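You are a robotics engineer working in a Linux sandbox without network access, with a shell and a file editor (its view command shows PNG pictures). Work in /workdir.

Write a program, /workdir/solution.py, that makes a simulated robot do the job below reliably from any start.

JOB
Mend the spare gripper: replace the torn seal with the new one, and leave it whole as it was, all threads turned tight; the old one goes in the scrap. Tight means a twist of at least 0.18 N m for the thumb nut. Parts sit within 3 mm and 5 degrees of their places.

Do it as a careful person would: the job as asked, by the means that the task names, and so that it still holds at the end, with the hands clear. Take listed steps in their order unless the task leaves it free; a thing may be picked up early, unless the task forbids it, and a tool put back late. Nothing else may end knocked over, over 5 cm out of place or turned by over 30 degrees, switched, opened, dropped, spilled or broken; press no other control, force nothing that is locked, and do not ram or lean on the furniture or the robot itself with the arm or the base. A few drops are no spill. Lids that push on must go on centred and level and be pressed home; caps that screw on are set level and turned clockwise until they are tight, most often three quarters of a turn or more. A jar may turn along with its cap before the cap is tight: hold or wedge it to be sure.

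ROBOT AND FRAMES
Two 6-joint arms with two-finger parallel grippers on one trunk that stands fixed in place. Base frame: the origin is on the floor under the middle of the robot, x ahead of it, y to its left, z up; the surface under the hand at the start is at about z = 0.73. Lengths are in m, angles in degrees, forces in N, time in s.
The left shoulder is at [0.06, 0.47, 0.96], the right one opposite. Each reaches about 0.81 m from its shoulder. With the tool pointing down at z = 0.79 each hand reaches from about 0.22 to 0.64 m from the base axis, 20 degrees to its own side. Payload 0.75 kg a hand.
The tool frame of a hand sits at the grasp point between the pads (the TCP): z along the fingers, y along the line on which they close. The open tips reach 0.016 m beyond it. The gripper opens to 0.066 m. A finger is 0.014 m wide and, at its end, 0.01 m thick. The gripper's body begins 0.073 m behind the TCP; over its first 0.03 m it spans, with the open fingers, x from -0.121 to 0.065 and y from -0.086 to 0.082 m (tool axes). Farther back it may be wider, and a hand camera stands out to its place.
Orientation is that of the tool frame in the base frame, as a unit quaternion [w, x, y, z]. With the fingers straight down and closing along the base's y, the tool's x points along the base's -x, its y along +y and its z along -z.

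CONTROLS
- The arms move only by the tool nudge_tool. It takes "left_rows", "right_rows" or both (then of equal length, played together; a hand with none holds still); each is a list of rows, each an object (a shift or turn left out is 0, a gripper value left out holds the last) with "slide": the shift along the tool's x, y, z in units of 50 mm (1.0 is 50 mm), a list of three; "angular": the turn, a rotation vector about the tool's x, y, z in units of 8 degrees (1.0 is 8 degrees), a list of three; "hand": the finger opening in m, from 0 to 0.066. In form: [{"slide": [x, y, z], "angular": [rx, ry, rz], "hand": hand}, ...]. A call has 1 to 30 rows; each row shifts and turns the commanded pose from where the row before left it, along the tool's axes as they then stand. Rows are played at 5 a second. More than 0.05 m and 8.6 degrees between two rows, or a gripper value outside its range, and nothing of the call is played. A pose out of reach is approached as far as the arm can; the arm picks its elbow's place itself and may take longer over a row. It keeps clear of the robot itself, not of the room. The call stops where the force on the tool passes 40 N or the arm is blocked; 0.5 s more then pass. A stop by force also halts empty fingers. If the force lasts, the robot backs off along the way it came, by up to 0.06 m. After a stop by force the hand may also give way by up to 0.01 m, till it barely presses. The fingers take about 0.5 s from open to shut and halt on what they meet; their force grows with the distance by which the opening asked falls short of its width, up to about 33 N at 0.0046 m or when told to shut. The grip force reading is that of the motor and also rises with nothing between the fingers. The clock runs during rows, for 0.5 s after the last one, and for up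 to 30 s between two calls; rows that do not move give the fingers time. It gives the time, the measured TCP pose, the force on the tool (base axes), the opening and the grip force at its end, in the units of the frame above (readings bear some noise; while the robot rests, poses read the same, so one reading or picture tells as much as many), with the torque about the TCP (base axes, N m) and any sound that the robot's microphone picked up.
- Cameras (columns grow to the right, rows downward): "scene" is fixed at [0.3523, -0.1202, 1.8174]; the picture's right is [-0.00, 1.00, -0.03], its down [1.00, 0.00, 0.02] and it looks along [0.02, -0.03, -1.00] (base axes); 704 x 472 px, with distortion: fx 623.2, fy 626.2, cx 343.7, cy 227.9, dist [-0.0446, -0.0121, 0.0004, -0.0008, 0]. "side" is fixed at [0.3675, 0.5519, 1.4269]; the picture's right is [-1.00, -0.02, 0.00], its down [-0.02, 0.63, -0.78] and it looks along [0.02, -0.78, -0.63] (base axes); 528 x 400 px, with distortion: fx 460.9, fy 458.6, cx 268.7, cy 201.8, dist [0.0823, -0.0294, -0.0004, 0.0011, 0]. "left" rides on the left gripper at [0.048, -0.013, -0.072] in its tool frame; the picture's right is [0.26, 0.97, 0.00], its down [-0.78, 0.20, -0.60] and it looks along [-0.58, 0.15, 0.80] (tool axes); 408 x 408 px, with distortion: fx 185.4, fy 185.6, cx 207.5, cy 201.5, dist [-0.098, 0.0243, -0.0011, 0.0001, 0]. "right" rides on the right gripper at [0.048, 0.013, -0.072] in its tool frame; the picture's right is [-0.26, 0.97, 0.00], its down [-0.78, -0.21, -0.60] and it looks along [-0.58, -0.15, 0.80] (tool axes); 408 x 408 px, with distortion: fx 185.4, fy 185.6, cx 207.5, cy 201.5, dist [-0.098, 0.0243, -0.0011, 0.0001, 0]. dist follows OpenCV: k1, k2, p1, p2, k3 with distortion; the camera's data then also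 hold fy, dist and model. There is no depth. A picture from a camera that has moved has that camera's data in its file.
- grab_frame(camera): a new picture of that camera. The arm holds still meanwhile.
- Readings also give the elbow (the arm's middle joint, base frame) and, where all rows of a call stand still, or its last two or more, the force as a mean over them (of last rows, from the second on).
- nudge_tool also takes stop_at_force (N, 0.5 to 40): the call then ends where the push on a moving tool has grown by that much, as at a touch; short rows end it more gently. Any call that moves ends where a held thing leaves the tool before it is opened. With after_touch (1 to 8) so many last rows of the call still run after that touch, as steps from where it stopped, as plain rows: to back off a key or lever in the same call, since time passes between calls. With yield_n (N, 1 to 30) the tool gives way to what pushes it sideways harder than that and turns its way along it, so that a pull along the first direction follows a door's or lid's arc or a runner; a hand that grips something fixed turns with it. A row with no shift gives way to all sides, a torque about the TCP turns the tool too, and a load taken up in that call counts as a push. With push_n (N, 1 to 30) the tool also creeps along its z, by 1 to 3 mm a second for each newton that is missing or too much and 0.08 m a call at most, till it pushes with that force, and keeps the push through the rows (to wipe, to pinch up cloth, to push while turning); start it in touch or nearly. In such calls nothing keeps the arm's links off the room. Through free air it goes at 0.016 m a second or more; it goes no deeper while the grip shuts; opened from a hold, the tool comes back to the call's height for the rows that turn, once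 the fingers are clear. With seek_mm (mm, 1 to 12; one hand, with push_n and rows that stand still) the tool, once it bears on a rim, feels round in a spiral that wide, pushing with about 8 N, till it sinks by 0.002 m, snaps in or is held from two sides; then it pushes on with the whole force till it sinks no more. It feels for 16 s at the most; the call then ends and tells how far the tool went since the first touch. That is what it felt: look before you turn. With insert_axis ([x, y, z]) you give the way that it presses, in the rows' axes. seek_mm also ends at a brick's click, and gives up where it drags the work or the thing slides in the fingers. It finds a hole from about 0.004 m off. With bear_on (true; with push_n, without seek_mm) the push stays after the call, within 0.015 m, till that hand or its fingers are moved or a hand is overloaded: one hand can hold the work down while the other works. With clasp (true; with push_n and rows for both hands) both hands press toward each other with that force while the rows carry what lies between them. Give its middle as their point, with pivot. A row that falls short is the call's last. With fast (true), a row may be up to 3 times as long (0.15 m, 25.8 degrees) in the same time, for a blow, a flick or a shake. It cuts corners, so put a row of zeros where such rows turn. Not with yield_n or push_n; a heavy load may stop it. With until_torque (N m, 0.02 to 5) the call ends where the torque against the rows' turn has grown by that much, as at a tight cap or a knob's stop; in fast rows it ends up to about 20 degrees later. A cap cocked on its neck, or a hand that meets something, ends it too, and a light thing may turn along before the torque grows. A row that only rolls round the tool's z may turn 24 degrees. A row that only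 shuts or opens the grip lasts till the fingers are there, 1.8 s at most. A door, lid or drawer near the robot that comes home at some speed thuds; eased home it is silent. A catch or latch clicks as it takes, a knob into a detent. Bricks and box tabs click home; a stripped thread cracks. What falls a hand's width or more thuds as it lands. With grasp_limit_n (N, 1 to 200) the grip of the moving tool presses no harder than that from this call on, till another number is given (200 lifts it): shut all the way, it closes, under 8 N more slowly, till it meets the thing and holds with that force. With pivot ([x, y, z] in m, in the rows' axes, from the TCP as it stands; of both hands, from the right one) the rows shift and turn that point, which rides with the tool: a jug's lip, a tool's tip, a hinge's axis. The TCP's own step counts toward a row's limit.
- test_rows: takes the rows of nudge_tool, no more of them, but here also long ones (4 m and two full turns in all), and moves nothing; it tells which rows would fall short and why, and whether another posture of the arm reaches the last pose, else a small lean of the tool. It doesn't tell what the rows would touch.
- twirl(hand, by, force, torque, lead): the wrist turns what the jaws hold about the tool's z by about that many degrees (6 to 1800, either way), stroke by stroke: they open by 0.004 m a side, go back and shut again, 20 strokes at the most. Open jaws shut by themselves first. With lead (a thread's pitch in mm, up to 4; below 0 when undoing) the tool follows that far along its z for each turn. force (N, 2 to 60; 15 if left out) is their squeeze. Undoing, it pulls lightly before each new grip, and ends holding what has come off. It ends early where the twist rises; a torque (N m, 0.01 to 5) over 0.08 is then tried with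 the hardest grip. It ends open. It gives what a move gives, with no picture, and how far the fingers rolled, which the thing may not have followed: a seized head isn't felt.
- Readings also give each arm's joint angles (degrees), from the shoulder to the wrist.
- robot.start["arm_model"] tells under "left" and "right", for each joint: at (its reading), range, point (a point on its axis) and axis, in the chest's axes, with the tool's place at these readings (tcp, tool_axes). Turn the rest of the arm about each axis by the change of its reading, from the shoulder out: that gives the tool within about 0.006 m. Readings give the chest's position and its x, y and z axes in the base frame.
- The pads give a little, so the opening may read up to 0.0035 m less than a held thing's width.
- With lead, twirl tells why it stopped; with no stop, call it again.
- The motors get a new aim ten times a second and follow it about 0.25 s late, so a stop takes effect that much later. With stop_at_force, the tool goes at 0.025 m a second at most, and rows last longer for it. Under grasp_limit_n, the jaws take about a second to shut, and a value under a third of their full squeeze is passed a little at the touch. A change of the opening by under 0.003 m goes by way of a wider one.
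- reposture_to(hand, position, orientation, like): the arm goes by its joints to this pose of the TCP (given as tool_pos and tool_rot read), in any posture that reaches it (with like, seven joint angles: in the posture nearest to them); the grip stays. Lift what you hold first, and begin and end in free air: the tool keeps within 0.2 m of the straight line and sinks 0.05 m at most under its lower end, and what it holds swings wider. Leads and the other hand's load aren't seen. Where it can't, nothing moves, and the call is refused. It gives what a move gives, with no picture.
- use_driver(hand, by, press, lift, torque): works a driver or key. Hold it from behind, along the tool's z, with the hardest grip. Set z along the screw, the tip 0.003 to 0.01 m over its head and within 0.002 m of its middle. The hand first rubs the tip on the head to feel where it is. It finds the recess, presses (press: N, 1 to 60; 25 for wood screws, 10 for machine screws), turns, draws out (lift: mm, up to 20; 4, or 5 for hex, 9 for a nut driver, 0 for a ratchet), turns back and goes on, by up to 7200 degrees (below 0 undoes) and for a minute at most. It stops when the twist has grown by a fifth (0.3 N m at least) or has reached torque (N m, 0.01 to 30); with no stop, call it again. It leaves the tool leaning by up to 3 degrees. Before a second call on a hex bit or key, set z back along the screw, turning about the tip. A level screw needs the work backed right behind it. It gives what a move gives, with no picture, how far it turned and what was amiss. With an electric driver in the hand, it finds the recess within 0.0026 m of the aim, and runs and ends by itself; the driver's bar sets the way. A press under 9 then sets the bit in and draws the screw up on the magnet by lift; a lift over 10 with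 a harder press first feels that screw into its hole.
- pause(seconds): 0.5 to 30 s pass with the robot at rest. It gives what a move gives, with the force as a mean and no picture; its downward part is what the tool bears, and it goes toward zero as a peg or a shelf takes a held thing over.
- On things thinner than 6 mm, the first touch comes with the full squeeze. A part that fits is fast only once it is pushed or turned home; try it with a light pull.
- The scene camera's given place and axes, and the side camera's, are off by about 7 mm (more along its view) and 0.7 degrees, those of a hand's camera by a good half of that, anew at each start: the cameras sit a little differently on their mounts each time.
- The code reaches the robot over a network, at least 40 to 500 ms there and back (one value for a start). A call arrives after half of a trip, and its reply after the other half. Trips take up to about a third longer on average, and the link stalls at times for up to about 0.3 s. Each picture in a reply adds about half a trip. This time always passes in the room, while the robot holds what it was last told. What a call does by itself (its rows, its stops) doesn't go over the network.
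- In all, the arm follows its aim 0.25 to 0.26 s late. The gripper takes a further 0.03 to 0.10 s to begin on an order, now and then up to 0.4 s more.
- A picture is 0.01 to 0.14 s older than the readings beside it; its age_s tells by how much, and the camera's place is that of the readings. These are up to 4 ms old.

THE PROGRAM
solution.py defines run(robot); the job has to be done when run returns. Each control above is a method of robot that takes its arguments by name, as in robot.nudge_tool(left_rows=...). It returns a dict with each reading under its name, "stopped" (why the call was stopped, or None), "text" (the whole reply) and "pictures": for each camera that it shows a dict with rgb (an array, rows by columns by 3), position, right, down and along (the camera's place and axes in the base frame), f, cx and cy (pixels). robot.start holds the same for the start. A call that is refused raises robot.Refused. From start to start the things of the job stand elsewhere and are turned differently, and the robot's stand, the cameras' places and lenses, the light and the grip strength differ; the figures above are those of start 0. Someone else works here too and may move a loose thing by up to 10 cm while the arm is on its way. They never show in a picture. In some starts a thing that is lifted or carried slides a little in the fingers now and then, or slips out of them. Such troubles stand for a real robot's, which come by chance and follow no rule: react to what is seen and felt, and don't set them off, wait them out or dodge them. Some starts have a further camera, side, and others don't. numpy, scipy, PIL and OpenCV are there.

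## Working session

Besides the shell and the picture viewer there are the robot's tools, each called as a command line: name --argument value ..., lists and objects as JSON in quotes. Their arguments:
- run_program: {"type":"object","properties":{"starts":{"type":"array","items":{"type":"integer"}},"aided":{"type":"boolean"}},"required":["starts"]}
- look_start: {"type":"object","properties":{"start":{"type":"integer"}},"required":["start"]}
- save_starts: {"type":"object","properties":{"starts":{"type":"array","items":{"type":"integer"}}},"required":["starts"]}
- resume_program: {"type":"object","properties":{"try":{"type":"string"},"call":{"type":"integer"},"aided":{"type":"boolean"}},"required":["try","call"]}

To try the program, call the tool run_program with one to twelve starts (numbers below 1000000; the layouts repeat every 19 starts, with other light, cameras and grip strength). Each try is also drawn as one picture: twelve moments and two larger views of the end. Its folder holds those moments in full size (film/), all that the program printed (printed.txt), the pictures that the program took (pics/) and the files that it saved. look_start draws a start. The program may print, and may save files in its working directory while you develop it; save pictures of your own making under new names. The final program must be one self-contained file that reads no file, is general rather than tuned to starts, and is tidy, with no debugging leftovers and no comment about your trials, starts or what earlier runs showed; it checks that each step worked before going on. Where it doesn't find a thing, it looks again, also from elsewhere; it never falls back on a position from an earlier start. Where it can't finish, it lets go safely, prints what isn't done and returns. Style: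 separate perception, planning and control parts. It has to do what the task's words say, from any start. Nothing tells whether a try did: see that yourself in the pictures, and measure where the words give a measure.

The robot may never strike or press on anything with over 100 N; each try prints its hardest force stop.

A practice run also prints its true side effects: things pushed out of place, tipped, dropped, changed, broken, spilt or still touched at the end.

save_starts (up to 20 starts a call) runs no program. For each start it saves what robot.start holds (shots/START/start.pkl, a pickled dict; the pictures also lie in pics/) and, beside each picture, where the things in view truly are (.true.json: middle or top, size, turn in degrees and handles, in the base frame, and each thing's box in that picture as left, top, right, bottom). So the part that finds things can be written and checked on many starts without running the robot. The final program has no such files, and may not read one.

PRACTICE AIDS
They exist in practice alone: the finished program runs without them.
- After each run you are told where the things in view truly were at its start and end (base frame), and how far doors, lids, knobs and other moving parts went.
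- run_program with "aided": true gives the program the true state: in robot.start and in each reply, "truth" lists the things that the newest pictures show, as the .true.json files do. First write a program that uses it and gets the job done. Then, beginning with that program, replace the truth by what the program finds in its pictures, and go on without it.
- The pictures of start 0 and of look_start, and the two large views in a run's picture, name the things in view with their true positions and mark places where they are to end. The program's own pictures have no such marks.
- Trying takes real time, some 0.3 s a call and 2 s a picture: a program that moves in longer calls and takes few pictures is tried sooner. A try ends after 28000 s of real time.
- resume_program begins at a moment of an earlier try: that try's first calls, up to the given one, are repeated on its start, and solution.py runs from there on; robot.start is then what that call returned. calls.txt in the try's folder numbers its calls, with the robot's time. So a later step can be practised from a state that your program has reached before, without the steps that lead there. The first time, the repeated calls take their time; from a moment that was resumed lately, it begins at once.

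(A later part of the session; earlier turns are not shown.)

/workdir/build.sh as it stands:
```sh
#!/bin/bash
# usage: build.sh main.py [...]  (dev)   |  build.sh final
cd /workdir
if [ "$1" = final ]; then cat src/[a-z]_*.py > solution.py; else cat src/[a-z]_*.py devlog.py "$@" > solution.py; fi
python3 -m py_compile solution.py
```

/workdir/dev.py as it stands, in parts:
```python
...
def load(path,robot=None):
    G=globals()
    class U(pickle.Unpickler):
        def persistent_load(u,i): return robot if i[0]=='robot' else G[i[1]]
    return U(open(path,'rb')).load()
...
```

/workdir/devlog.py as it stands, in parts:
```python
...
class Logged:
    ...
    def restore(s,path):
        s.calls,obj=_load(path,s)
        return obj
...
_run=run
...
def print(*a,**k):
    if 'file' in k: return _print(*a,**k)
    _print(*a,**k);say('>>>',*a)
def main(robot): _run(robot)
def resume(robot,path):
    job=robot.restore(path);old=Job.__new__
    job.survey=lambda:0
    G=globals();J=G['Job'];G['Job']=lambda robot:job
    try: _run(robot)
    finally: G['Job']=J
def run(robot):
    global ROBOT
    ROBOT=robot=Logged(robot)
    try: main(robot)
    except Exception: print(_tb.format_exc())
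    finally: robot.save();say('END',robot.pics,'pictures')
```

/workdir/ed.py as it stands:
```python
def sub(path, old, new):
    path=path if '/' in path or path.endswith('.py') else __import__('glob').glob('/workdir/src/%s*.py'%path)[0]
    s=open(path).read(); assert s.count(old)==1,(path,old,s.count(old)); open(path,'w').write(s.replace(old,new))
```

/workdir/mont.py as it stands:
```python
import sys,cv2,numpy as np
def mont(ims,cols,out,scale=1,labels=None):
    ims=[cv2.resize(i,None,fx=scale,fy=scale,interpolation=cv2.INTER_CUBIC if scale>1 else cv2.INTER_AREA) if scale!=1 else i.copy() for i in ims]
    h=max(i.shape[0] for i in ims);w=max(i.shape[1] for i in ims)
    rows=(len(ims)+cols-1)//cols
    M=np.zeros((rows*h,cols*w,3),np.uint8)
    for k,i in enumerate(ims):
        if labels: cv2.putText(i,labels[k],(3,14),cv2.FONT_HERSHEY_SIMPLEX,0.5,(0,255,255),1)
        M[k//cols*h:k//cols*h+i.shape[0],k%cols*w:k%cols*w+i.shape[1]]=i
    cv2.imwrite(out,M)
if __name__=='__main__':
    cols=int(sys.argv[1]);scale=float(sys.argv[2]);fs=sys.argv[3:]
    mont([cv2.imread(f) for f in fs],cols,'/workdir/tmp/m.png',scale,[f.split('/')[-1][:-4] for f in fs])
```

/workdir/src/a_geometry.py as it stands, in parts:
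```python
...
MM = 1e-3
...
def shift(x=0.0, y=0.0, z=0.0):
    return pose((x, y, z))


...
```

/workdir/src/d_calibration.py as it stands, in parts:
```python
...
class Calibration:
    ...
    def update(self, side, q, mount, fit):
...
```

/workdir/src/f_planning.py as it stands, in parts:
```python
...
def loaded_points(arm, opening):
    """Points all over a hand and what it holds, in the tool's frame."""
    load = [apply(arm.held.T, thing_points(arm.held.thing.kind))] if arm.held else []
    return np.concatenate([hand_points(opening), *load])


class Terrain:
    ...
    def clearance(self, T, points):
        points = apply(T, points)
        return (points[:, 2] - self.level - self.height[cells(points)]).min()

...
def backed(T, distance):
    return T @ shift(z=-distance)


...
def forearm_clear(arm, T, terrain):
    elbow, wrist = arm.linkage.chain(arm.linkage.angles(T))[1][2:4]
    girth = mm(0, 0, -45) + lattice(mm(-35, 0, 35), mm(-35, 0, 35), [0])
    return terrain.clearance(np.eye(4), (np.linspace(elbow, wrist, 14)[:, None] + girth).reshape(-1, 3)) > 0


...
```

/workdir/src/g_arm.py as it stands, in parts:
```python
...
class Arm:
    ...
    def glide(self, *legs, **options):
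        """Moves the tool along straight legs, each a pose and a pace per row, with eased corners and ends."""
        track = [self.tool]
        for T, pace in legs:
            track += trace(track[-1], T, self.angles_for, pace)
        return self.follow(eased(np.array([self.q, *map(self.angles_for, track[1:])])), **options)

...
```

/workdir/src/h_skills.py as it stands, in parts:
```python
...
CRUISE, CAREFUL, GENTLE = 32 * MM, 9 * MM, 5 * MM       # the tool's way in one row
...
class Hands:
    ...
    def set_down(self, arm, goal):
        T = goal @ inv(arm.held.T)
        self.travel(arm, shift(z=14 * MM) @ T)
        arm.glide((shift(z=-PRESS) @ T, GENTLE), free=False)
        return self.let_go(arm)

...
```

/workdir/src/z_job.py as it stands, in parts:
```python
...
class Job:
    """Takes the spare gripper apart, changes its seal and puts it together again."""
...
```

```bash
cd /workdir; cat > lg.sh <<'E'
#!/bin/bash
# lg.sh run from_call to_call
grep -v "roll \|grip " runs/$1*/dev.txt | awk -v a=$2 -v b=$3 '$1>=a && $1<=b' | sed 's/^ *//; s/   */ /g' | cut -c1-${4:-170}
E
chmod +x lg.sh; ./lg.sh 017 0 175 | grep -v "CHECKPOINT"
```

```text
6 10 stand p3 right True m0.79/n779 m0.40/n503 m0.38/n444 innov [-293.3 -119.7 -702.2 | -9.3 3.9 92.8] 5.3s
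7 20 went right (334.1 -158.6 280.3 yaw 90 lean 1) miss [0.51 0.63 1.91] F [-0.8 -0.5 -0.9]
8 20 stand p4 right True m0.81/n632 innov [-1.0 -1.1 1.1 | -0.1 0.1 -0.1] 0.3s
10 28 went right (334.4 -98.5 275.4 yaw -90 lean 0) miss [ 1. 1.03 -0.74] F [ 0.7 1.4 -1.2]
11 28 stand p5 right True m0.76/n621 innov [-0.1 0.3 0.4 | -0.0 -0.0 -0.0] 0.4s
12 34 went right (299.0 -354.7 321.4 yaw -0 lean 0) miss [-1.04 -2.27 1.42] F [-2.9 -0.8 -2. ]
13 38 went left (287.8 4.8 296.6 yaw -64 lean 0) miss [0.53 0.22 0.32] F [ 4. -5.9 2.6]
14 38 stand p6 left True m0.75/n770 m0.37/n647 m0.25/n626 innov [-23.1 58.2 12.3 | -4.6 -1.9 -1.6] 4.0s
15 45 went left (273.4 -23.8 259.0 yaw -19 lean 0) miss [0.11 2.07 3.17] F [-2.5 5.2 -2. ]
16 45 stand p7 left True m0.79/n556 innov [1.3 -0.1 0.1 | -0.0 0.3 0.2] 0.3s
16 45 search p1 scrap tray () (451.1 -400.2 -7.6 yaw 0 tilt 0) m0.86/n115 m0.86/n115 m0.61/n103 true-bel [2.85 0.17 7.56] tilt 0 1.6s
16 45 search p7 new seal () (490.1 33.3 4.0 yaw 10 tilt 0) m0.83/n183 m0.82/n183 m0.45/n233 true-bel [ 5.92 -2.27 9.95] tilt 0 1.6s
16 45 BRING finger table
16 45 plan right cost 0.23 from (356.6 -106.8 127.7 yaw 1 tilt 0) tool (356.6 -109.8 177.7 yaw 91 lean 0) to (311.3 -319.3 -4.3 yaw -60 tilt 0) tool (308.7 -320.8 45.7 ya
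17 57 went left (301.4 351.8 321.4 yaw 0 lean 0) miss [ 1.39 -0.76 1.43] F [ 0.1 -0.6 -1.5]
18 62 went right (355.8 -108.0 245.0 yaw 91 lean 0) miss [-0.87 1.85 -2.69] F [1.8 3. 0.3]
19 62 stand p8 right True m0.83/n506 innov [-0.9 0.2 -0.1 | -0.1 0.1 0.0] 0.4s
19 62 locate p8 finger (356.7 -106.1 125.3 yaw 1 tilt 0) m0.86/n118 [0.3 1.0 -2.2 | 0.0 0.0 0.3] true-bel [7.26 0.5 6.47] tilt 0
23 70 settle False 2 miss [-0.3 0.6 2.1 | 0.6 0.1 -0.4]
25 77 ! None pop
25 77 went right (308.2 -322.5 61.5 yaw 30 lean 0) miss [-0.95 -2.05 -0.33] F [-2.1 -0.9 -2. ]
26 80 let go (313.6 -318.5 -3.9 yaw -60 tilt 0) F [-4. -2.2 11.5]
29 84 locate p9 finger (314.1 -318.5 -3.5 yaw -60 tilt 0) m0.76/n127 [0.2 0.4 0.4 | -0.4 -0.2 0.4] true-bel [8.17 2.26 3.26] tilt 0
29 84 BRING finger table
29 84 plan right cost 0.38 from (357.0 -155.0 127.5 yaw -179 tilt 0) tool (357.0 -152.0 177.5 yaw -89 lean 0) to (318.7 -490.7 -4.5 yaw 120 tilt 0) tool (321.3 -489.2 45.
30 90 went right (357.5 -151.9 247.0 yaw -89 lean 0) miss [ 0.57 0.13 -0.51] F [0.8 1.8 0.3]
31 90 stand p10 right True m0.91/n515 innov [1.0 1.5 0.2 | -0.2 -0.3 -0.1] 0.2s
31 90 locate p10 finger (356.4 -155.3 127.6 yaw -180 tilt 0) m0.80/n137 [0.2 0.6 -0.8 | 0.0 0.0 -0.3] true-bel [7.62 0.89 4.12] tilt 0
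35 103 ! None pop
35 103 went right (319.1 -489.5 58.8 yaw -150 lean 0) miss [-2.69 -0.51 -0.47] F [-0.7 0.6 -3.2]
36 105 let go (324.4 -491.1 -4.0 yaw 120 tilt 1) F [-3.7 1.4 21.1]
39 110 locate p11 finger (322.8 -490.7 -5.1 yaw 120 tilt 0) m0.81/n146 [1.2 1.2 -1.1 | 0.6 -0.5 -0.7] true-bel [8.98 1.98 4.85] tilt 0
39 110 BRING thumb nut table
39 110 plan right cost 0.37 from (355.7 -67.8 127.4 yaw 1 tilt 0) tool (355.7 -67.8 146.5 yaw -89 lean 0) to (590.0 -390.0 -3.6 yaw -30 tilt 0) tool (590.0 -390.0 15.5 ya
40 119 went right (355.5 -68.7 191.7 yaw -89 lean 0) miss [-0.25 -0.9 2.27] F [-3.2 -3.7 -2.1]
41 119 stand p12 right True m0.82/n524 innov [0.7 0.1 0.9 | 0.1 0.1 -0.1] 0.2s
41 119 locate p12 thumb nut (354.1 -69.6 127.2 yaw 0 tilt 0) m0.89/n44 [-0.2 -0.9 -0.6 | 0.0 0.0 -0.7] true-bel [9.86 2.63 3.79] tilt 0
69 183 settle True 1 miss [-1.1 0.7 -0.1 | 0.6 -0.5 -0.1]
77 203 sink -8.0 tool (354.4 -68.4 158.4 yaw -153 lean 3) part F [ 3.1 3.8 -1.1] w 24.5
80 217 went right (591.9 -390.8 30.8 yaw -120 lean 0) miss [ 1.88 -0.81 2.47] F [-5.6 -0.7 -0.4]
81 220 let go (588.7 -390.4 -6.4 yaw -30 tilt 0) F [1.4 0.3 4.2]
84 223 locate p13 thumb nut (587.7 -390.4 -5.0 yaw 0 tilt 0) m0.93/n44 [-0.8 -0.5 1.4 | 0.2 -0.1 29.9] true-bel [10.27 1.37 4.96] tilt 0
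84 223 BRING thumb nut table
84 223 plan right cost 0.42 from (355.7 -194.7 127.9 yaw 1 tilt 0) tool (355.7 -194.7 147.0 yaw -59 lean 0) to (270.0 -250.0 -3.1 yaw 90 tilt 0) tool (270.0 -250.0 16.0 y
85 230 went right (357.3 -195.2 190.1 yaw -59 lean 0) miss [ 1.57 -0.52 0.2 ] F [ 3.4 1.6 -0.6]
86 230 stand p14 right True m0.93/n270 innov [1.1 0.6 0.2 | 0.0 -0.1 -0.1] 0.1s
86 230 locate p14 thumb nut (355.7 -194.9 127.9 yaw 0 tilt 0) m0.89/n44 [0.1 -0.8 -1.0 | 0.0 0.0 -0.5] true-bel [8.32 1.87 3.08] tilt 0
88 234 settle True 1 miss [1.2 1.0 0.9 | 0.1 -0.4 0.2]
122 314 sink -8.0 tool (356.1 -193.8 163.1 yaw -164 lean 2) part F [-0.5 0. -0.4] w 25.0
125 324 went right (267.4 -251.9 29.4 yaw 0 lean 1) miss [-2.61 -1.92 -0.64] F [-1.2 -0.8 -2.4]
126 327 let go (271.6 -249.3 -2.8 yaw 90 tilt 0) F [-4.2 -3.4 12.7]
129 330 locate p15 thumb nut (271.4 -249.7 -0.5 yaw 0 tilt 0) m0.91/n44 [-0.3 0.3 2.2 | -0.0 0.3 -90.2] true-bel [8.64 1.68 0.54] tilt 0
129 330 BRING cover plate table
129 330 plan right cost 0.32 from (355.0 -131.1 119.9 yaw 1 tilt 0) tool (355.0 -131.1 132.4 yaw 91 lean 0) to (480.0 -160.0 1.4 yaw 0 tilt 0) tool (480.0 -160.0 13.9 yaw
130 340 went right (356.4 -134.4 173.0 yaw 90 lean 0) miss [ 1.47 -3.26 -1.87] F [-0.6 0.9 -0.9]
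131 340 stand p16 right True m0.92/n425 innov [-1.0 -0.5 0.1 | -0.4 -0.2 -0.0] 0.2s
131 340 locate p16 cover plate (355.2 -131.2 119.0 yaw 0 tilt 0) m0.86/n320 [0.1 0.1 -0.1 | 0.0 0.0 -0.0] true-bel [8.8 1.18 2.47] tilt 0
135 351 went right (481.1 -162.0 26.5 yaw 90 lean 0) miss [ 1.1 -0.79 -1.37] F [ 1.8 1.3 -2.7]
136 354 let go (480.2 -160.9 0.3 yaw 0 tilt 0) F [ 0.4 0.7 -0.2]
139 357 locate p17 cover plate (481.1 -160.3 -3.5 yaw 0 tilt 0) m1.00/n321 [0.8 0.6 -3.8 | -0.0 0.1 0.0] true-bel [9.94 0.32 3.05] tilt 0
139 357 BRING torn seal tray
139 357 plan right final cost 0.02 from (355.1 -131.3 109.1 yaw 0 tilt 0) tool (355.1 -131.3 121.6 yaw 90 lean 0) to (447.5 -401.3 4.1 yaw -0 tilt 0) tool (447.5 -401.3 1
140 362 went right (354.5 -133.7 165.5 yaw 91 lean 0) miss [-0.61 -2.36 0.42] F [-2.4 -2.9 -2.1]
141 362 stand p18 right True m0.96/n412 innov [0.0 -0.2 0.6 | 0.0 0.1 0.0] 0.2s
141 362 locate p18 torn seal (354.8 -131.3 108.9 yaw 0 tilt 0) m0.93/n287 [0.0 0.2 -0.0 | 0.0 0.0 -0.1] true-bel [9.16 1.32 3.14] tilt 0
145 374 went right (388.6 -401.0 85.7 yaw 90 lean 0) miss [ 1.14 -0.2 -0.7 ] F [ 0.6 -0.2 -1.6]
146 374 hold p19 True m0.75/n276 [0.1 0.3 0.2 | 0.2 0.7 -0.2] true-bel [9.33 1.14 3.35] tilt 0
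146 374 locate p19 scrap tray (444.7 -400.5 -4.1 yaw 1 tilt 0) m1.00/n30 [-2.3 1.1 -1.0 | 0.0 0.0 0.7] true-bel [9.32 0.52 4.06] tilt 0
146 374 >>> trying again: the torn seal cannot go into the tray as it is held
150 384 went right (388.7 -400.1 197.5 yaw -0 lean 0) miss [-0.18 0.84 0.63] F [0.7 0.2 0.6]
151 384 search p20 torn seal (False,) None m0.46/n342 m0.39/n341 m0.38/n343 1.5s
151 384 search p20 torn seal (True,) (389.1 -402.8 21.8 yaw 1 tilt 60) m0.62/n305 m0.47/n341 m0.44/n342 true-bel [8.62 2.8 5.7 ] tilt 58 11.4s
151 384 plan NONE 0.1s
151 384 >>> trying again: there is no way to take the torn seal
152 399 went right (389.0 -402.3 195.8 yaw 0 lean 0) miss [-0.03 0.52 -1.1 ] F [ 0.8 0.6 -0.5]
153 399 search p21 torn seal (False,) None m0.46/n342 m0.39/n341 m0.36/n343 1.3s
153 399 search p21 torn seal (True,) None m0.80/n157 m0.44/n343 m0.47/n330 11.5s
154 417 went right (388.9 -404.4 198.1 yaw 90 lean 0) miss [-0.19 -1.58 1.2 ] F [ 1.7 0.4 -0.2]
155 417 search p22 torn seal (False,) None m0.51/n340 m0.40/n339 m0.41/n334 1.6s
155 417 search p22 torn seal (True,) (389.0 -401.4 23.3 yaw 1 tilt 60) m0.69/n317 m0.68/n317 m0.76/n204 true-bel [8.6 1.41 4.26] tilt 58 12.2s
155 417 plan NONE 0.1s
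155 417 >>> trying again: there is no way to take the torn seal
156 435 went right (388.6 -401.5 196.5 yaw -0 lean 0) miss [-0.49 -0.03 -0.37] F [ 1.9 0.9 -0.2]
157 435 search p23 torn seal (False,) None m0.46/n342 m0.38/n342 m0.37/n343 1.5s
157 435 search p23 torn seal (True,) None m0.46/n342 m0.48/n330 m0.42/n342 11.7s
158 453 went right (388.6 -401.9 195.2 yaw 90 lean 0) miss [-0.44 -0.5 -1.65] F [ 2.8 0.6 -0.7]
159 453 search p24 torn seal (False,) None m0.50/n340 m0.40/n340 m0.37/n328 1.5s
159 453 search p24 torn seal (True,) (385.4 -405.6 17.8 yaw -171 tilt 90) m0.77/n290 m0.68/n318 m0.67/n318 true-bel [21.57 5.58 12.13] tilt 58 12.2s
159 453 plan NONE 0.0s
159 453 >>> trying again: there is no way to take the torn seal
160 471 went right (385.8 -406.6 196.9 yaw 0 lean 0) miss [ 0.33 -1.09 -0. ] F [ 0.8 -0.6 -1.2]
161 471 search p25 torn seal (False,) None m0.41/n343 m0.39/n339 m0.41/n339 1.6s
161 471 search p25 torn seal (True,) None m0.48/n329 m0.43/n341 m0.41/n339 12.2s
162 490 went right (384.8 -404.6 197.7 yaw 90 lean 0) miss [-0.66 1. 0.8 ] F [ 0.8 0.6 -0.6]
163 490 search p26 torn seal (False,) None m0.49/n343 m0.41/n341 m0.38/n337 1.7s
163 490 search p26 torn seal (True,) None m0.75/n204 m0.67/n315 m0.67/n315 13.5s
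165 513 went right (386.3 -405.0 197.6 yaw -90 lean 0) miss [0.87 0.51 0.74] F [1.1 0. 0. ]
166 513 search p27 torn seal (False,) None m0.50/n340 m0.38/n273 m0.30/n340 1.4s
166 513 search p27 torn seal (True,) (387.3 -402.5 22.6 yaw 1 tilt 60) m0.70/n327 m0.50/n340 m0.49/n340 true-bel [10.37 2.47 4.91] tilt 58 12.0s
166 513 plan NONE 0.1s
166 513 >>> trying again: there is no way to take the torn seal
167 531 went right (386.8 -402.1 197.1 yaw 0 lean 0) miss [-0.5 0.36 0.24] F [-1.2 0.4 -1. ]
168 531 search p28 torn seal (False,) None m0.39/n342 m0.37/n340 m0.22/n342 1.5s
168 531 search p28 torn seal (True,) None m0.59/n304 m0.49/n329 m0.44/n326 12.1s
169 549 went right (388.5 -402.7 195.9 yaw 90 lean 0) miss [ 1.2 -0.23 -0.97] F [ 4. 1.1 -0.3]
170 549 search p29 torn seal (False,) None m0.51/n340 m0.40/n339 m0.37/n329 1.7s
170 549 search p29 torn seal (True,) (389.1 -401.6 23.8 yaw 0 tilt 61) m0.68/n317 m0.75/n210 m0.55/n269 true-bel [8.57 1.61 3.7 ] tilt 58 13.8s
170 549 plan NONE 0.1s
170 549 >>> trying again: there is no way to take the torn seal
171 569 went right (388.7 -401.1 197.6 yaw 0 lean 0) miss [-0.41 0.51 0.68] F [1.9 0.4 0.1]
172 569 search p30 torn seal (False,) None m0.46/n342 m0.39/n340 m0.38/n342 1.4s
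172 569 search p30 torn seal (True,) None m0.46/n341 m0.48/n330 m0.39/n346 11.6s
173 587 went right (389.0 -402.7 196.8 yaw 90 lean 0) miss [-0.07 -1.09 -0.06] F [ 1.8 0.2 -1.6]
174 587 search p31 torn seal (False,) None m0.50/n340 m0.40/n340 m0.37/n330 1.7s
174 587 search p31 torn seal (True,) None m0.68/n318 m0.68/n318 m0.75/n211 12.4s
```

View /workdir/runs/017_start7/film.png

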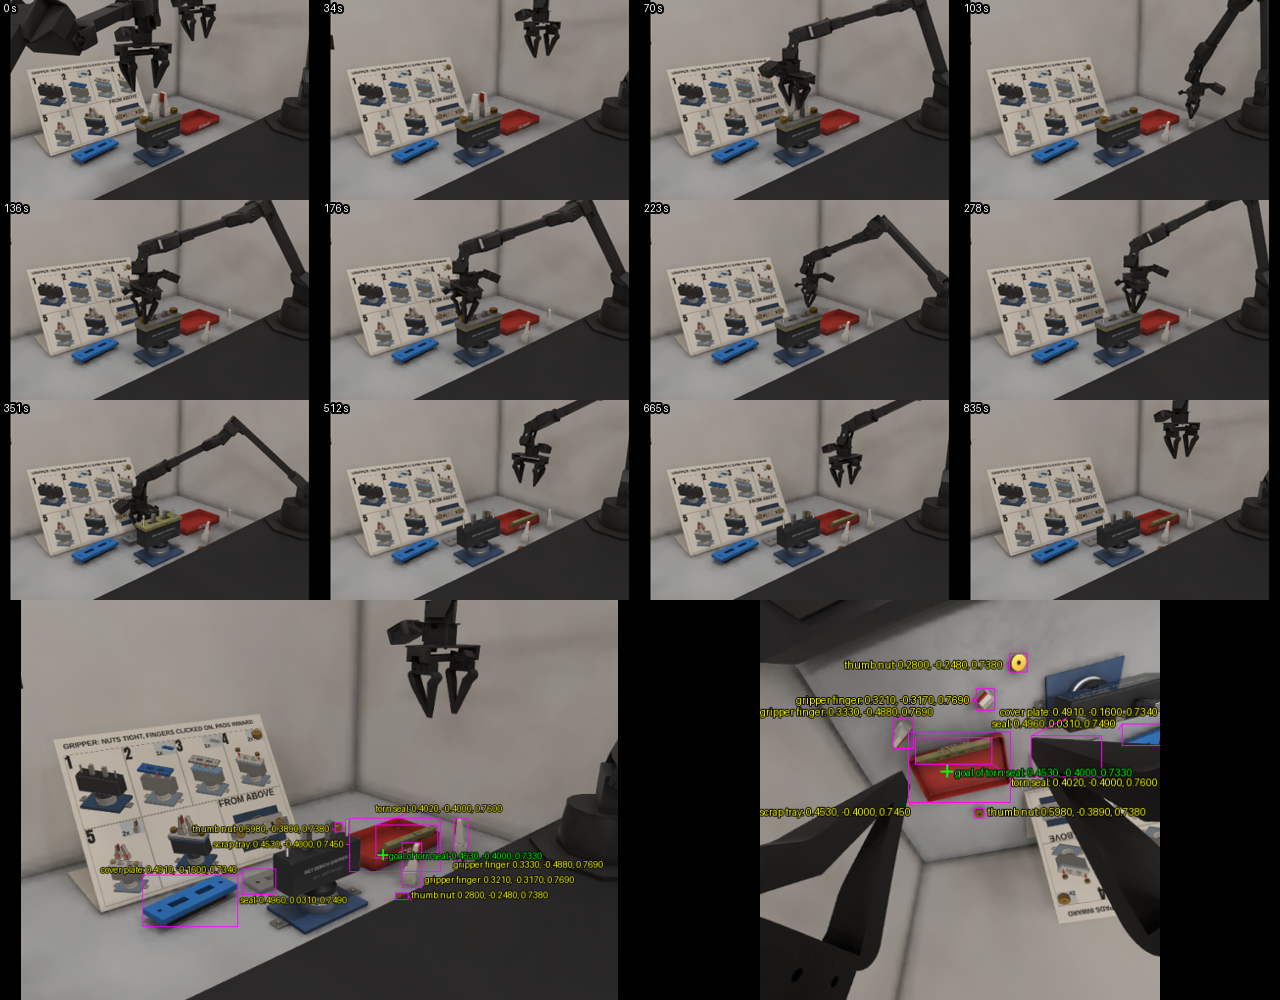

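```bash
cd /workdir; python3 - <<'E'
from ed import sub
sub('f_planning','if short < 4.5 * MM and terrain','if short < 9 * MM and terrain')
sub('f_planning','cost + 6 * short\n','cost + 6 * short + 60 * max(short - 4.5 * MM, 0)\n')
sub('f_planning','''                best, bound = shift(z=short) @ goal, cost + 6 * short + 60 * max(short - 4.5 * MM, 0)
''','''                best, bound = shift(z=short) @ goal, cost
''')
sub('f_planning','''            T = shift(z=short) @ T
            if short < 9 * MM and terrain.clearance(backed(T, 30 * MM), points) > 0 and forearm_clear(arm, T, terrain):
''','''            T, cost = shift(z=short) @ T, cost + 6 * short + 60 * max(short - 4.5 * MM, 0)
            if (short < 9 * MM and cost < bound and terrain.clearance(backed(T, 30 * MM), points) > 0 and
                    forearm_clear(arm, T, terrain)):
''')
sub('h_skills','PRESS = 4 * MM ','PRESS = 3 * MM ')
sub('h_skills','''                        return self.set_down(arm, goal)
''','''                        return self.set_down(arm, goal)
                room = terrain.clearance(arm.tool, loaded_points(arm, arm.width))
                arm.glide((shift(z=-max(room, 0)) @ arm.tool, CAREFUL), free=False)
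''')
E
cat > x_res.py <<'E'
def main(robot): resume(robot,'/workdir/runs/017_start7/ck_05.pkl')
E
./build.sh x_res.py
```

```text
(no output)
```

resume_program --try "runs/017_start7" --call 139 --aided true

```text
start 7: the program ran to its end; ended at 356 s after 0 calls; force stops 0; side effects: none; picture: runs/018_start7/film.png
truly, at the start (base frame, m): seal middle [0.496, 0.031, 0.749], turned -80.0 degrees; cover plate middle [0.364, -0.13, 0.856], turned -90.0 degrees; thumb nut middle [0.364, -0.067, 0.869], turned -90.0 degrees; gripper finger middle [0.364, -0.107, 0.901], turned -90.0 degrees; thumb nut middle [0.364, -0.193, 0.869], turned -90.0 degrees; gripper finger middle [0.364, -0.153, 0.901], turned 90.0 degrees; torn seal middle [0.364, -0.13, 0.847], turned -90.0 degrees; scrap top [0.454, -0.4, 0.733], turned -90.0 degrees; seal block middle [0.496, 0.031, 0.737], turned -80.0 degrees; scrap tray middle [0.454, -0.4, 0.745], turned -90.0 degrees; leaflet middle [0.663, -0.054, 0.863], turned -91.0 degrees
truly, at the end (base frame, m): seal middle [0.496, 0.031, 0.749], turned -80.0 degrees; cover plate middle [0.491, -0.161, 0.734], turned -90.0 degrees; thumb nut middle [0.599, -0.389, 0.738], turned -112.0 degrees; gripper finger middle [0.322, -0.316, 0.769], turned -150.0 degrees; thumb nut middle [0.281, -0.246, 0.738], turned 20.0 degrees; gripper finger middle [0.332, -0.488, 0.769], turned 30.0 degrees; torn seal middle [0.364, -0.13, 0.847], turned -90.0 degrees; scrap top [0.454, -0.4, 0.733], turned -90.0 degrees; leaflet middle [0.663, -0.054, 0.863], turned -91.0 degrees; seal block middle [0.496, 0.031, 0.737], turned -80.0 degrees; scrap tray middle [0.454, -0.4, 0.745], turned -90.0 degrees; garnish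 board middle [0.299, 0.445, 0.803], turned 0.0 degrees; garnish board middle [0.299, 0.49, 0.803], turned 0.0 degrees; garnish board middle [0.299, 0.535, 0.803], turned 0.0 degrees; beaker middle [0.464, 0.445, 0.771], turned 90.0 degrees; board block middle [0.299, 0.49, 0.743], turned -90.0 degrees
Traceback (most recent call last):
  File "solution.py", line 2235, in run
    try: main(robot)
         ~~~~^^^^^^^
  File "solution.py", line 2238, in main
    def main(robot): resume(robot,'/workdir/runs/017_start7/ck_05.pkl')
                     ~~~~~~^^^^^^^^^^^^^^^^^^^^^^^^^^^^^^^^^^^^^^^^^^^^
  File "solution.py", line 2230, in resume
    try: _run(robot)
         ~~~~^^^^^^^
  File "solution.py", line 2102, in run
    job.mend()
    ~~~~~~~~^^
  File "solution.py", line 2087, in mend
    self.bring(*self.steps[0])
    ~~~~~~~~~~^^^^^^^^^^^^^^^^
  File "solution.py", line 2167, in new
    def new(self,*a,**k): f(self,a,k);return old(self,*a,**k)
                          ~^^^^^^^^^^
  File "solution.py", line 2215, in <lambda>
    _before(Job,'bring',lambda s,a,k:(ROBOT.checkpoint('%02d'%(12-len(s.steps)),s),say('BRING',a[0].name,a[1])))
                                      ~~~~~~~~~~~~~~~~^^^^^^^^^^^^^^^^^^^^^^^^^^^^
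  File "solution.py", line 2152, in checkpoint
    _dump((s.calls,obj),'ck_%s.pkl'%name,s); say('CHECKPOINT',name)
    ~~~~~^^^^^^^^^^^^^^^^^^^^^^^^^^^^^^^^^^
  File "solution.py", line 2125, in _dump
    with open(path,'wb') as f: P(f).dump(obj)
                               ~~~~~~~~~^^^^^
_pickle.PicklingError: Can't pickle <class '<run_path>.Job'>: import of module '<run_path>' failed
```

```bash
cd /workdir; python3 - <<'E'
s=open('devlog.py').read()
a=s.index('def resume(');b=s.index('def run(robot):\n    global')
s=s[:a]+'''def resume(robot,path):
    job=robot.restore(path)
    for arm in job.arms: arm.reply=robot.start
    Job.__init__=lambda s,robot:s.__dict__.update(job.__dict__)
    Job.survey=lambda s:0
    _run(robot)
'''+s[b:]
open('devlog.py','w').write(s)
E
python3 - <<'E'
import pickle
import os; os.chdir('/workdir')
from dev import *
log=load('runs/018_start7/log.pkl');print(log[0][2].keys())
E
```

```text
dict_keys(['stopped', 'text', 'time', 'left_tool_pos', 'left_tool_rot', 'left_wrist_force', 'left_moment', 'left_gripper_width', 'left_finger_force', 'left_joint angles', 'left_elbow', 'right_tool_pos', 'right_tool_rot', 'right_wrist_force', 'right_moment', 'right_gripper_width', 'right_finger_force', 'right_joint angles', 'right_elbow', 'chest position', 'chest axes', 'taken', 'truth', 'pictures', 'arm_model'])
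```

```bash
cd /workdir; ./build.sh x_res.py
```

```text
(no output)
```

resume_program --try "runs/017_start7" --call 139 --aided true

```text
start 7: the program ran to its end; ended at 896 s after 222 calls; force stops 0; side effects: none; picture: runs/019_start7/film.png
truly, at the start (base frame, m): seal middle [0.496, 0.031, 0.749], turned -80.0 degrees; cover plate middle [0.364, -0.13, 0.856], turned -90.0 degrees; thumb nut middle [0.364, -0.067, 0.869], turned -90.0 degrees; gripper finger middle [0.364, -0.107, 0.901], turned -90.0 degrees; thumb nut middle [0.364, -0.193, 0.869], turned -90.0 degrees; gripper finger middle [0.364, -0.153, 0.901], turned 90.0 degrees; torn seal middle [0.364, -0.13, 0.847], turned -90.0 degrees; scrap top [0.454, -0.4, 0.733], turned -90.0 degrees; seal block middle [0.496, 0.031, 0.737], turned -80.0 degrees; scrap tray middle [0.454, -0.4, 0.745], turned -90.0 degrees; leaflet middle [0.663, -0.054, 0.863], turned -91.0 degrees
truly, at the end (base frame, m): seal middle [0.364, -0.13, 0.847], turned -90.0 degrees; cover plate middle [0.365, -0.129, 0.856], turned -90.0 degrees; thumb nut middle [0.364, -0.067, 0.869], turned -69.0 degrees; gripper finger middle [0.364, -0.107, 0.901], turned -90.0 degrees; thumb nut middle [0.364, -0.193, 0.869], turned 2.0 degrees; gripper finger middle [0.364, -0.153, 0.901], turned 90.0 degrees; torn seal middle [0.454, -0.399, 0.739], turned -90.0 degrees; scrap top [0.45, -0.4, 0.733], turned -90.0 degrees; garnish board middle [0.299, 0.445, 0.803], turned 0.0 degrees; beaker middle [0.464, 0.445, 0.771], turned 90.0 degrees; board block middle [0.299, 0.49, 0.743], turned -90.0 degrees; scrap tray middle [0.45, -0.4, 0.745], turned -90.0 degrees; beaker middle [0.464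, 0.545, 0.771], turned 90.0 degrees
trying again: the new seal lies otherwise than planned
```

```bash
cd /workdir; ./lg.sh 019 0 400 150 | grep -v "CHECKPOINT"
```

```text
139 0 BRING torn seal tray
139 0 plan right final cost 0.02 from (355.1 -131.3 109.1 yaw 0 tilt 0) tool (355.1 -131.3 121.6 yaw 90 lean 0) to (447.5 -401.3 4.1 yaw -0 tilt 0) to
140 360 went right (354.1 -133.4 165.9 yaw 90 lean 0) miss [-0.92 -2.04 0.79] F [-3.3 -2.4 -1.2]
141 360 stand p1 right True m0.97/n411 innov [0.4 -0.4 0.5 | 0.0 0.1 0.0] 0.2s
141 360 locate p1 torn seal (354.6 -131.3 109.0 yaw 0 tilt 0) m0.95/n284 [-0.2 0.2 -0.0 | 0.0 0.0 -0.1] true-bel [9.38 1.3 3.03] tilt 0
145 372 went right (388.0 -401.0 86.2 yaw 90 lean 0) miss [ 0.48 -0.37 -0.1 ] F [ 2.1 -0.6 -1.5]
146 372 hold p2 True m0.76/n276 [0.1 0.2 -0.1 | 0.3 0.9 -0.1] true-bel [8.95 1.47 4.06] tilt 0
146 372 locate p2 scrap tray (444.8 -400.4 -3.9 yaw 1 tilt 0) m1.00/n30 [-2.2 1.1 -0.9 | 0.0 0.0 0.6] true-bel [9.2 0.39 3.87] tilt 0
147 375 went right (446.3 -398.1 31.5 yaw 91 lean 1) miss [1.73 1.76 0.27] F [ 3.1 0.8 -1.2]
148 378 let go (445.0 -400.2 5.4 yaw 1 tilt 0) F [0.9 0.2 6.6]
151 382 locate p3 torn seal (444.7 -399.6 -0.4 yaw 1 tilt 0) m0.69/n320 [-0.3 0.6 -5.9 | -0.1 0.4 0.3] true-bel [9.31 0.59 4.43] tilt 0
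151 382 locate p3 scrap tray (439.9 -400.0 -4.1 yaw 0 tilt 0) m0.98/n86 [-4.9 0.4 -1.1 | 0.0 0.0 -0.1] true-bel [10.11 0.01 4.08] tilt 0
151 382 BRING new seal seat
151 382 plan left cost 0.79 from (489.2 31.6 0.5 yaw 10 tilt 0) tool (483.3 66.1 18.2 yaw 100 lean 0) to (300.0 40.0 -3.0 yaw 0 tilt 0) tool (300.0 75
152 388 went right (301.1 -353.2 320.6 yaw -0 lean 0) miss [ 1.15 -0.82 0.6 ] F [-1.7 -1.6 -1.7]
153 392 went left (485.2 65.9 60.1 yaw 100 lean 0) miss [ 1.81 -0.27 3.59] F [ 0.7 -0.8 0.1]
154 392 locate p4 new seal (487.7 25.9 10.6 yaw 11 tilt 0) m0.97/n247 [-2.4 -5.4 5.2 | 0.0 0.0 1.0] true-bel [8.33 5.11 3.45] tilt 0
154 392 >>> trying again: the new seal lies otherwise than planned
154 392 plan left cost 0.60 from (487.7 25.9 10.6 yaw 11 tilt 0) tool (487.3 28.0 22.9 yaw 101 lean 10) to (300.0 40.0 1.7 yaw 0 tilt 0) tool (300.0 4
155 396 went left (487.2 37.5 78.9 yaw 100 lean 10) miss [ 1.69 -0.2 0.19] F [-4.1 5.4 -1.3]
156 396 locate p5 new seal (486.6 25.9 10.8 yaw 10 tilt 0) m0.96/n340 [-1.0 0.2 0.3 | 0.0 0.0 -0.0] true-bel [9.36 5.08 3.18] tilt 0
158 400 settle True 1 miss [-1.3 -0.2 -4.5 | -0.4 0.3 0.1]
161 409 went left (298.7 45.5 26.4 yaw 90 lean 9) miss [-1.34 2.29 -2.62] F [-0.9 1.5 -3.5]
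162 411 let go (301.3 38.1 1.9 yaw -0 tilt 1) F [ 0. 0. -3.1]
165 415 locate p6 new seal (302.0 39.2 -2.6 yaw 1 tilt 0) m0.98/n340 [0.7 1.2 -4.5 | 0.6 0.2 0.7] true-bel [8.98 2.78 2.58] tilt 0
165 415 plan right final cost 0.12 from (302.0 39.2 -3.0 yaw 1 tilt 0) tool (302.0 39.2 13.5 yaw 91 lean 0) to (354.8 -131.5 109.0 yaw 0 tilt 0) tool 
166 420 went left (301.7 352.2 322.3 yaw 0 lean 0) miss [ 1.73 -0.41 2.27] F [ 2.1 -1. 2.5]
167 426 went right (301.9 42.7 57.9 yaw 91 lean 0) miss [-0.11 3.49 4.85] F [-3.7 -6.9 0.1]
168 426 locate p7 new seal (301.2 40.9 -3.1 yaw 1 tilt 0) m0.97/n315 [-0.8 1.7 -0.5 | 0.0 0.0 -0.1] true-bel [9.83 1.07 3.12] tilt 0
172 436 went right (354.7 -131.1 183.1 yaw 90 lean 0) miss [-0.16 0.06 -2.21] F [ 1.1 1.3 -1.7]
173 436 hold p8 True m0.84/n283 [0.1 -0.1 -0.1 | 1.7 0.6 0.1] true-bel [9.24 1.73 3.5 ] tilt 2
173 436 stand p8 right False innov [0.0 0.0 0.0 | 0.0 0.0 0.0] 0.0s
175 441 sink 8.4 tool (354.1 -131.2 160.7 yaw 90 lean 2) part (354.3 -132.3 143.2 yaw 0 tilt 0) F [ 2.5 3.2 -0.3] w 53.1
178 445 settle False 3 miss [-0.2 1.0 -0.7 | -0.4 -0.1 -0.1]
179 447 sink 6.7 tool (353.5 -130.2 154.1 yaw 90 lean 2) part (353.8 -131.4 136.5 yaw 0 tilt 1) F [ 0.2 -0.8 -1.4] w 53.1
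180 450 let go (354.5 -131.4 109.0 yaw 1 tilt 0) F [-1.3 -0.4 9. ]
183 454 stand p9 right True m0.96/n411 innov [-0.1 -0.1 -0.0 | -0.0 0.1 -0.3] 0.2s
183 454 locate p9 new seal (354.7 -131.2 109.8 yaw 1 tilt 2) m0.90/n280 [-0.2 0.1 0.6 | -0.3 1.7 0.2] true-bel [9.11 1.19 2.18] tilt 0
183 454 BRING cover plate seat
183 454 plan right final cost 0.05 from (480.9 -160.3 -2.7 yaw 0 tilt 0) tool (480.9 -160.3 13.8 yaw 90 lean 0) to (354.9 -131.3 119.3 yaw 0 tilt 0) t
184 459 went right (482.8 -160.3 53.3 yaw 91 lean 0) miss [1.9 0.07 1.01] F [-2.4 -1.6 -0.7]
185 459 locate p10 cover plate (481.6 -161.4 -3.3 yaw -0 tilt 0) m1.00/n313 [0.7 -1.0 0.1 | 0.0 0.0 -0.6] true-bel [9.38 0.36 2.81] tilt 0
189 470 went right (355.5 -132.8 178.5 yaw 91 lean 1) miss [ 0.56 -1.49 -5.9 ] F [ 1. 0.8 -3.5]
190 470 hold p11 True m0.91/n282 [-0.0 -0.4 -0.1 | -0.3 -0.0 -0.2] true-bel [9.63 2.28 2.47] tilt 1
190 470 stand p11 right False innov [0.0 0.0 0.0 | 0.0 0.0 0.0] 0.0s
192 474 sink 8.9 tool (353.9 -131.5 159.4 yaw 90 lean 0) part (353.7 -132.0 143.0 yaw 0 tilt 1) F [-2.4 -2.3 -3.1] w 55.4
194 477 settle True 2 miss [0.5 -0.3 0.4 | -0.6 0.1 -0.1]
195 479 sink 7.8 tool (354.8 -131.2 153.0 yaw 91 lean 1) part (354.7 -131.8 136.6 yaw 0 tilt 1) F [-1.9 -1.9 -2.4] w 55.4
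196 482 let go (355.7 -130.7 119.8 yaw 0 tilt 0) F [-0.9 0. 6. ]
199 486 stand p12 right True m0.85/n412 innov [-1.1 -0.6 -0.2 | -0.1 -0.2 0.2] 0.2s
199 486 locate p12 cover plate (355.5 -130.8 119.3 yaw 0 tilt 0) m0.90/n306 [0.4 0.4 -0.0 | 0.0 0.0 -0.1] true-bel [9.45 1.77 2.15] tilt 0
199 486 BRING thumb nut seat
199 486 plan right final cost 0.04 from (587.2 -390.5 -2.6 yaw -0 tilt 0) tool (587.2 -390.5 13.9 yaw -0 lean 0) to (354.6 -68.2 134.6 yaw 151 tilt 0)
200 491 went right (588.3 -392.0 59.8 yaw -0 lean 0) miss [ 1.07 -1.51 0.44] F [ 3.8 0.5 -1.2]
201 491 locate p13 thumb nut (590.1 -390.5 -4.5 yaw 0 tilt 0) m0.93/n44 [2.8 -0.0 -0.0 | 0.0 0.0 0.1] true-bel [8.91 1.51 4.46] tilt 0
205 503 went right (351.1 -67.0 176.4 yaw 61 lean 0) miss [-3.46 1.33 -1.91] F [-1.5 -1.9 -2.1]
206 503 hold p14 True m1.00/n36 [-0.2 0.5 0.1 | 0.0 0.0 0.0] true-bel [9.99 2.43 2.98] tilt 1
206 503 stand p14 right True m0.75/n287 innov [-1.1 -0.7 -0.2 | 0.3 -0.1 0.1] 0.1s
208 507 settle True 1 miss [0.1 -0.1 0.1 | 0.1 0.4 -0.2]
209 509 sink 7.5 tool (355.5 -67.8 154.2 yaw 60 lean 1) part (355.2 -68.2 137.8 yaw 150 tilt 1) F [-0.1 0.2 0.2] w 23.9
210 515 stir 3.0 tool (354.5 -68.6 150.4 yaw 60 lean 1) part (354.1 -69.1 134.1 yaw 150 tilt 1) F [-1.1 -0.4 -0.6] w 23.9
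210 515 let go (354.1 -69.1 134.1 yaw 150 tilt 1) F [-1.1 -0.4 -0.6]
213 518 stand p15 right True m0.79/n373 innov [-0.5 0.1 0.6 | -0.0 -0.1 -0.2] 0.2s
213 518 locate p15 thumb nut (355.0 -68.0 133.1 yaw 0 tilt 0) m0.89/n44 [-0.0 -0.1 -1.6 | 0.0 0.0 -0.4] true-bel [9.04 0.97 3.9 ] tilt 0
213 518 plan right final cost 0.04 from (355.0 -67.9 134.7 yaw 0 tilt 0) tool (355.0 -67.9 151.2 yaw -60 lean 0) to (355.0 -67.9 134.7 yaw 30 tilt 0) 
214 524 went right (354.5 -66.5 197.7 yaw -60 lean 0) miss [-0.48 1.34 1.02] F [2.4 3.1 0.2]
215 524 stand p16 right True m0.70/n459 innov [0.7 1.4 1.3 | 0.1 -0.1 -0.1] 0.2s
215 524 locate p16 thumb nut (354.0 -68.7 135.2 yaw 0 tilt 0) m0.95/n44 [-0.4 -0.5 0.3 | 0.0 0.0 -0.4] true-bel [9.97 1.68 1.76] tilt 0
239 595 settle True 1 miss [-0.3 -0.5 -0.9 | -0.0 0.0 -0.0]
257 648 ! stopped in row 3 (right hand): the torque grew by the amount asked; the commanded pose is now the measured one None
263 655 stand p17 right True m0.71/n542 innov [0.1 -1.7 -0.3 | -0.1 0.0 0.2] 0.2s
263 655 locate p17 thumb nut (352.0 -68.1 124.4 yaw 0 tilt 0) m1.00/n44 [-2.7 -0.1 -4.2 | 0.0 0.0 -0.4] true-bel [11.96 1.14 6.57] tilt 0
263 655 BRING thumb nut seat
263 655 plan right final cost 0.12 from (271.3 -249.4 -2.4 yaw -0 tilt 0) tool (271.3 -249.4 14.1 yaw -0 lean 0) to (355.6 -194.0 134.8 yaw 90 tilt 0)
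265 663 went right (275.9 -251.7 58.3 yaw 1 lean 0) miss [ 4.61 -2.33 -1.32] F [-1.1 0. -2.4]
266 663 locate p18 thumb nut (271.8 -248.7 -0.7 yaw 0 tilt 0) m0.84/n44 [0.5 0.7 0.1 | 0.0 0.0 0.1] true-bel [9.18 2.71 0.72] tilt 0
270 672 went right (351.4 -194.1 178.5 yaw 0 lean 0) miss [-2.52 -0.07 -0.4 ] F [ 1.5 1.1 -1.3]
271 672 hold p19 True m1.00/n40 [-0.2 0.3 -0.9 | 0.0 0.0 0.0] true-bel [8.22 2.25 2.16] tilt 0
271 672 stand p19 right True m0.88/n427 innov [-0.7 0.4 -1.1 | 0.2 -0.3 0.0] 0.2s
273 677 settle True 1 miss [0.4 -0.5 0.5 | -0.6 0.1 0.4]
274 679 sink 7.9 tool (353.4 -195.0 155.0 yaw 1 lean 1) part (354.6 -195.4 137.3 yaw 91 tilt 1) F [ 0.2 0.8 -1.3] w 25.0
274 679 let go (354.6 -195.4 137.3 yaw 91 tilt 1) F [ 0.2 0.8 -1.3]
277 682 stand p20 right True m0.79/n548 innov [-0.5 0.3 0.4 | -0.2 -0.0 0.0] 0.2s
277 682 locate p20 thumb nut (356.8 -194.8 131.9 yaw 0 tilt 0) m1.00/n44 [1.3 -0.8 -3.5 | 0.0 0.0 -0.5] true-bel [7.18 1.79 5.1 ] tilt 0
277 682 plan right final cost 0.03 from (355.6 -194.0 135.4 yaw 1 tilt 0) tool (355.6 -194.0 151.9 yaw -89 lean 0) to (355.6 -194.0 135.4 yaw 1 tilt 0
278 687 went right (356.7 -193.9 199.4 yaw -89 lean 0) miss [1.13 0.13 1.99] F [1.8 1.3 0.6]
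279 687 stand p21 right True m0.89/n276 innov [0.6 -0.2 0.1 | -0.1 -0.3 0.2] 0.2s
279 687 locate p21 thumb nut (354.7 -195.4 133.5 yaw 0 tilt 0) m0.95/n44 [-1.0 -1.5 -1.9 | 0.0 0.0 -0.5] true-bel [9.3 2.37 3.49] tilt 0
281 691 settle True 1 miss [0.2 0.6 -1.2 | 0.1 -0.2 0.1]
321 808 ! stopped in row 3 (right hand): the torque grew by the amount asked; the commanded pose is now the measured one None
325 813 stand p22 right True m0.81/n587 innov [0.3 -0.9 0.2 | -0.1 -0.0 -0.3] 0.2s
325 813 locate p22 thumb nut (353.1 -194.1 124.9 yaw 0 tilt 0) m0.91/n44 [-2.8 -0.3 -4.2 | 0.0 0.0 -0.5] true-bel [10.93 1.08 6.1 ] tilt 0
325 813 BRING finger seat
325 813 plan right final cost 0.11 from (312.2 -318.2 -1.9 yaw -60 tilt 0) tool (309.6 -319.7 48.1 yaw 30 lean 0) to (355.1 -106.8 130.1 yaw 1 tilt 0)
326 820 went right (313.4 -320.0 118.3 yaw 31 lean 1) miss [ 3.84 -0.28 0.18] F [ 2.7 1.6 -0.3]
327 820 locate p23 finger (316.0 -316.9 -0.1 yaw -59 tilt 0) m0.82/n128 [0.8 4.0 0.8 | 0.0 0.0 0.7] true-bel [ 7.24 1.62 -0.17] tilt 0
329 824 settle True 1 miss [-0.7 0.2 -0.7 | 0.2 0.3 0.5]
332 832 went right (352.9 -108.4 219.3 yaw 91 lean 0) miss [-2.23 1.6 1.3 ] F [ 0. -0.4 -0.5]
333 832 hold p24 True m0.77/n149 [0.5 -0.4 -1.8 | -0.3 -0.2 -1.5] true-bel [8.86 0.84 2.34] tilt 0
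333 832 stand p24 right True m0.87/n271 innov [-1.6 -0.7 0.1 | -0.1 -0.1 0.0] 0.2s
336 838 settle True 2 miss [-0.0 -0.0 -0.4 | 0.2 -0.4 -0.2]
337 840 sink 7.1 tool (354.7 -110.2 194.3 yaw 92 lean 0) part (354.8 -107.2 143.4 yaw 0 tilt 0) F [0.1 0.6 0.1] w 19.3
338 842 ! None snap
338 842 let go (354.8 -107.2 129.9 yaw 0 tilt 0) F [-5. -5.9 3.2]
341 846 stand p25 right True m0.77/n531 innov [0.2 -0.1 0.4 | -0.0 0.3 -0.2] 0.2s
341 846 locate p25 finger (355.1 -106.5 130.3 yaw 1 tilt 0) m0.88/n128 [-0.0 0.2 0.0 | 0.0 0.0 0.1] true-bel [8.9 0.99 1.48] tilt 0
341 846 BRING finger seat
341 846 plan right final cost 0.12 from (321.2 -490.6 -1.7 yaw 119 tilt 0) tool (323.8 -489.1 48.3 yaw -151 lean 0) to (355.5 -154.7 130.3 yaw -180 ti
343 856 went right (323.6 -490.2 117.2 yaw -150 lean 0) miss [-0.27 -1.05 -1.07] F [ 2.7 -0.4 -0.1]
344 856 locate p26 finger (321.3 -490.3 -4.4 yaw 120 tilt 0) m0.79/n132 [0.2 -0.2 -1.1 | 0.0 0.0 0.3] true-bel [9.41 1.61 4.15] tilt 0
347 863 settle True 1 miss [-0.6 0.3 -0.6 | 0.0 -0.4 0.1]
349 869 went right (353.4 -152.3 219.6 yaw -90 lean 0) miss [-2.02 -0.06 1.12] F [ 0.9 0. -0.9]
350 869 hold p27 True m0.82/n137 [0.2 0.3 2.2 | 1.0 -0.1 -0.6] true-bel [8.61 1.87 1.46] tilt 0
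350 869 stand p27 right True m0.79/n285 innov [-0.0 0.9 0.3 | -0.3 -0.3 -0.0] 0.2s
354 876 settle False 3 miss [-0.4 0.9 1.2 | 0.1 0.4 0.0]
355 878 sink 8.7 tool (355.8 -153.1 192.7 yaw -89 lean 1) part (355.2 -155.2 145.4 yaw -180 tilt 1) F [-0.4 -1.5 -1. ] w 18.9
356 884 stir 3.3 tool (355.8 -153.9 187.4 yaw -89 lean 1) part (354.8 -156.5 140.2 yaw -180 tilt 1) F [ 0.4 1.1 -2.9] w 18.9
357 886 ! None snap
357 886 let go (355.7 -155.4 130.7 yaw -180 tilt 0) F [-0.2 0.5 7.8]
360 891 stand p28 right True m0.86/n482 innov [0.6 0.6 -0.3 | -0.0 0.2 0.1] 0.2s
360 891 locate p28 finger (354.9 -155.8 128.6 yaw -179 tilt 0) m0.79/n121 [0.4 0.9 -1.5 | 0.0 0.0 0.1] true-bel [9.15 1.36 3.17] tilt 0
361 896 went right (299.7 -351.5 321.5 yaw 0 lean 0) miss [-0.33 0.9 1.46] F [-1.6 0.2 -0.7]
361 896 END 28 pictures
```

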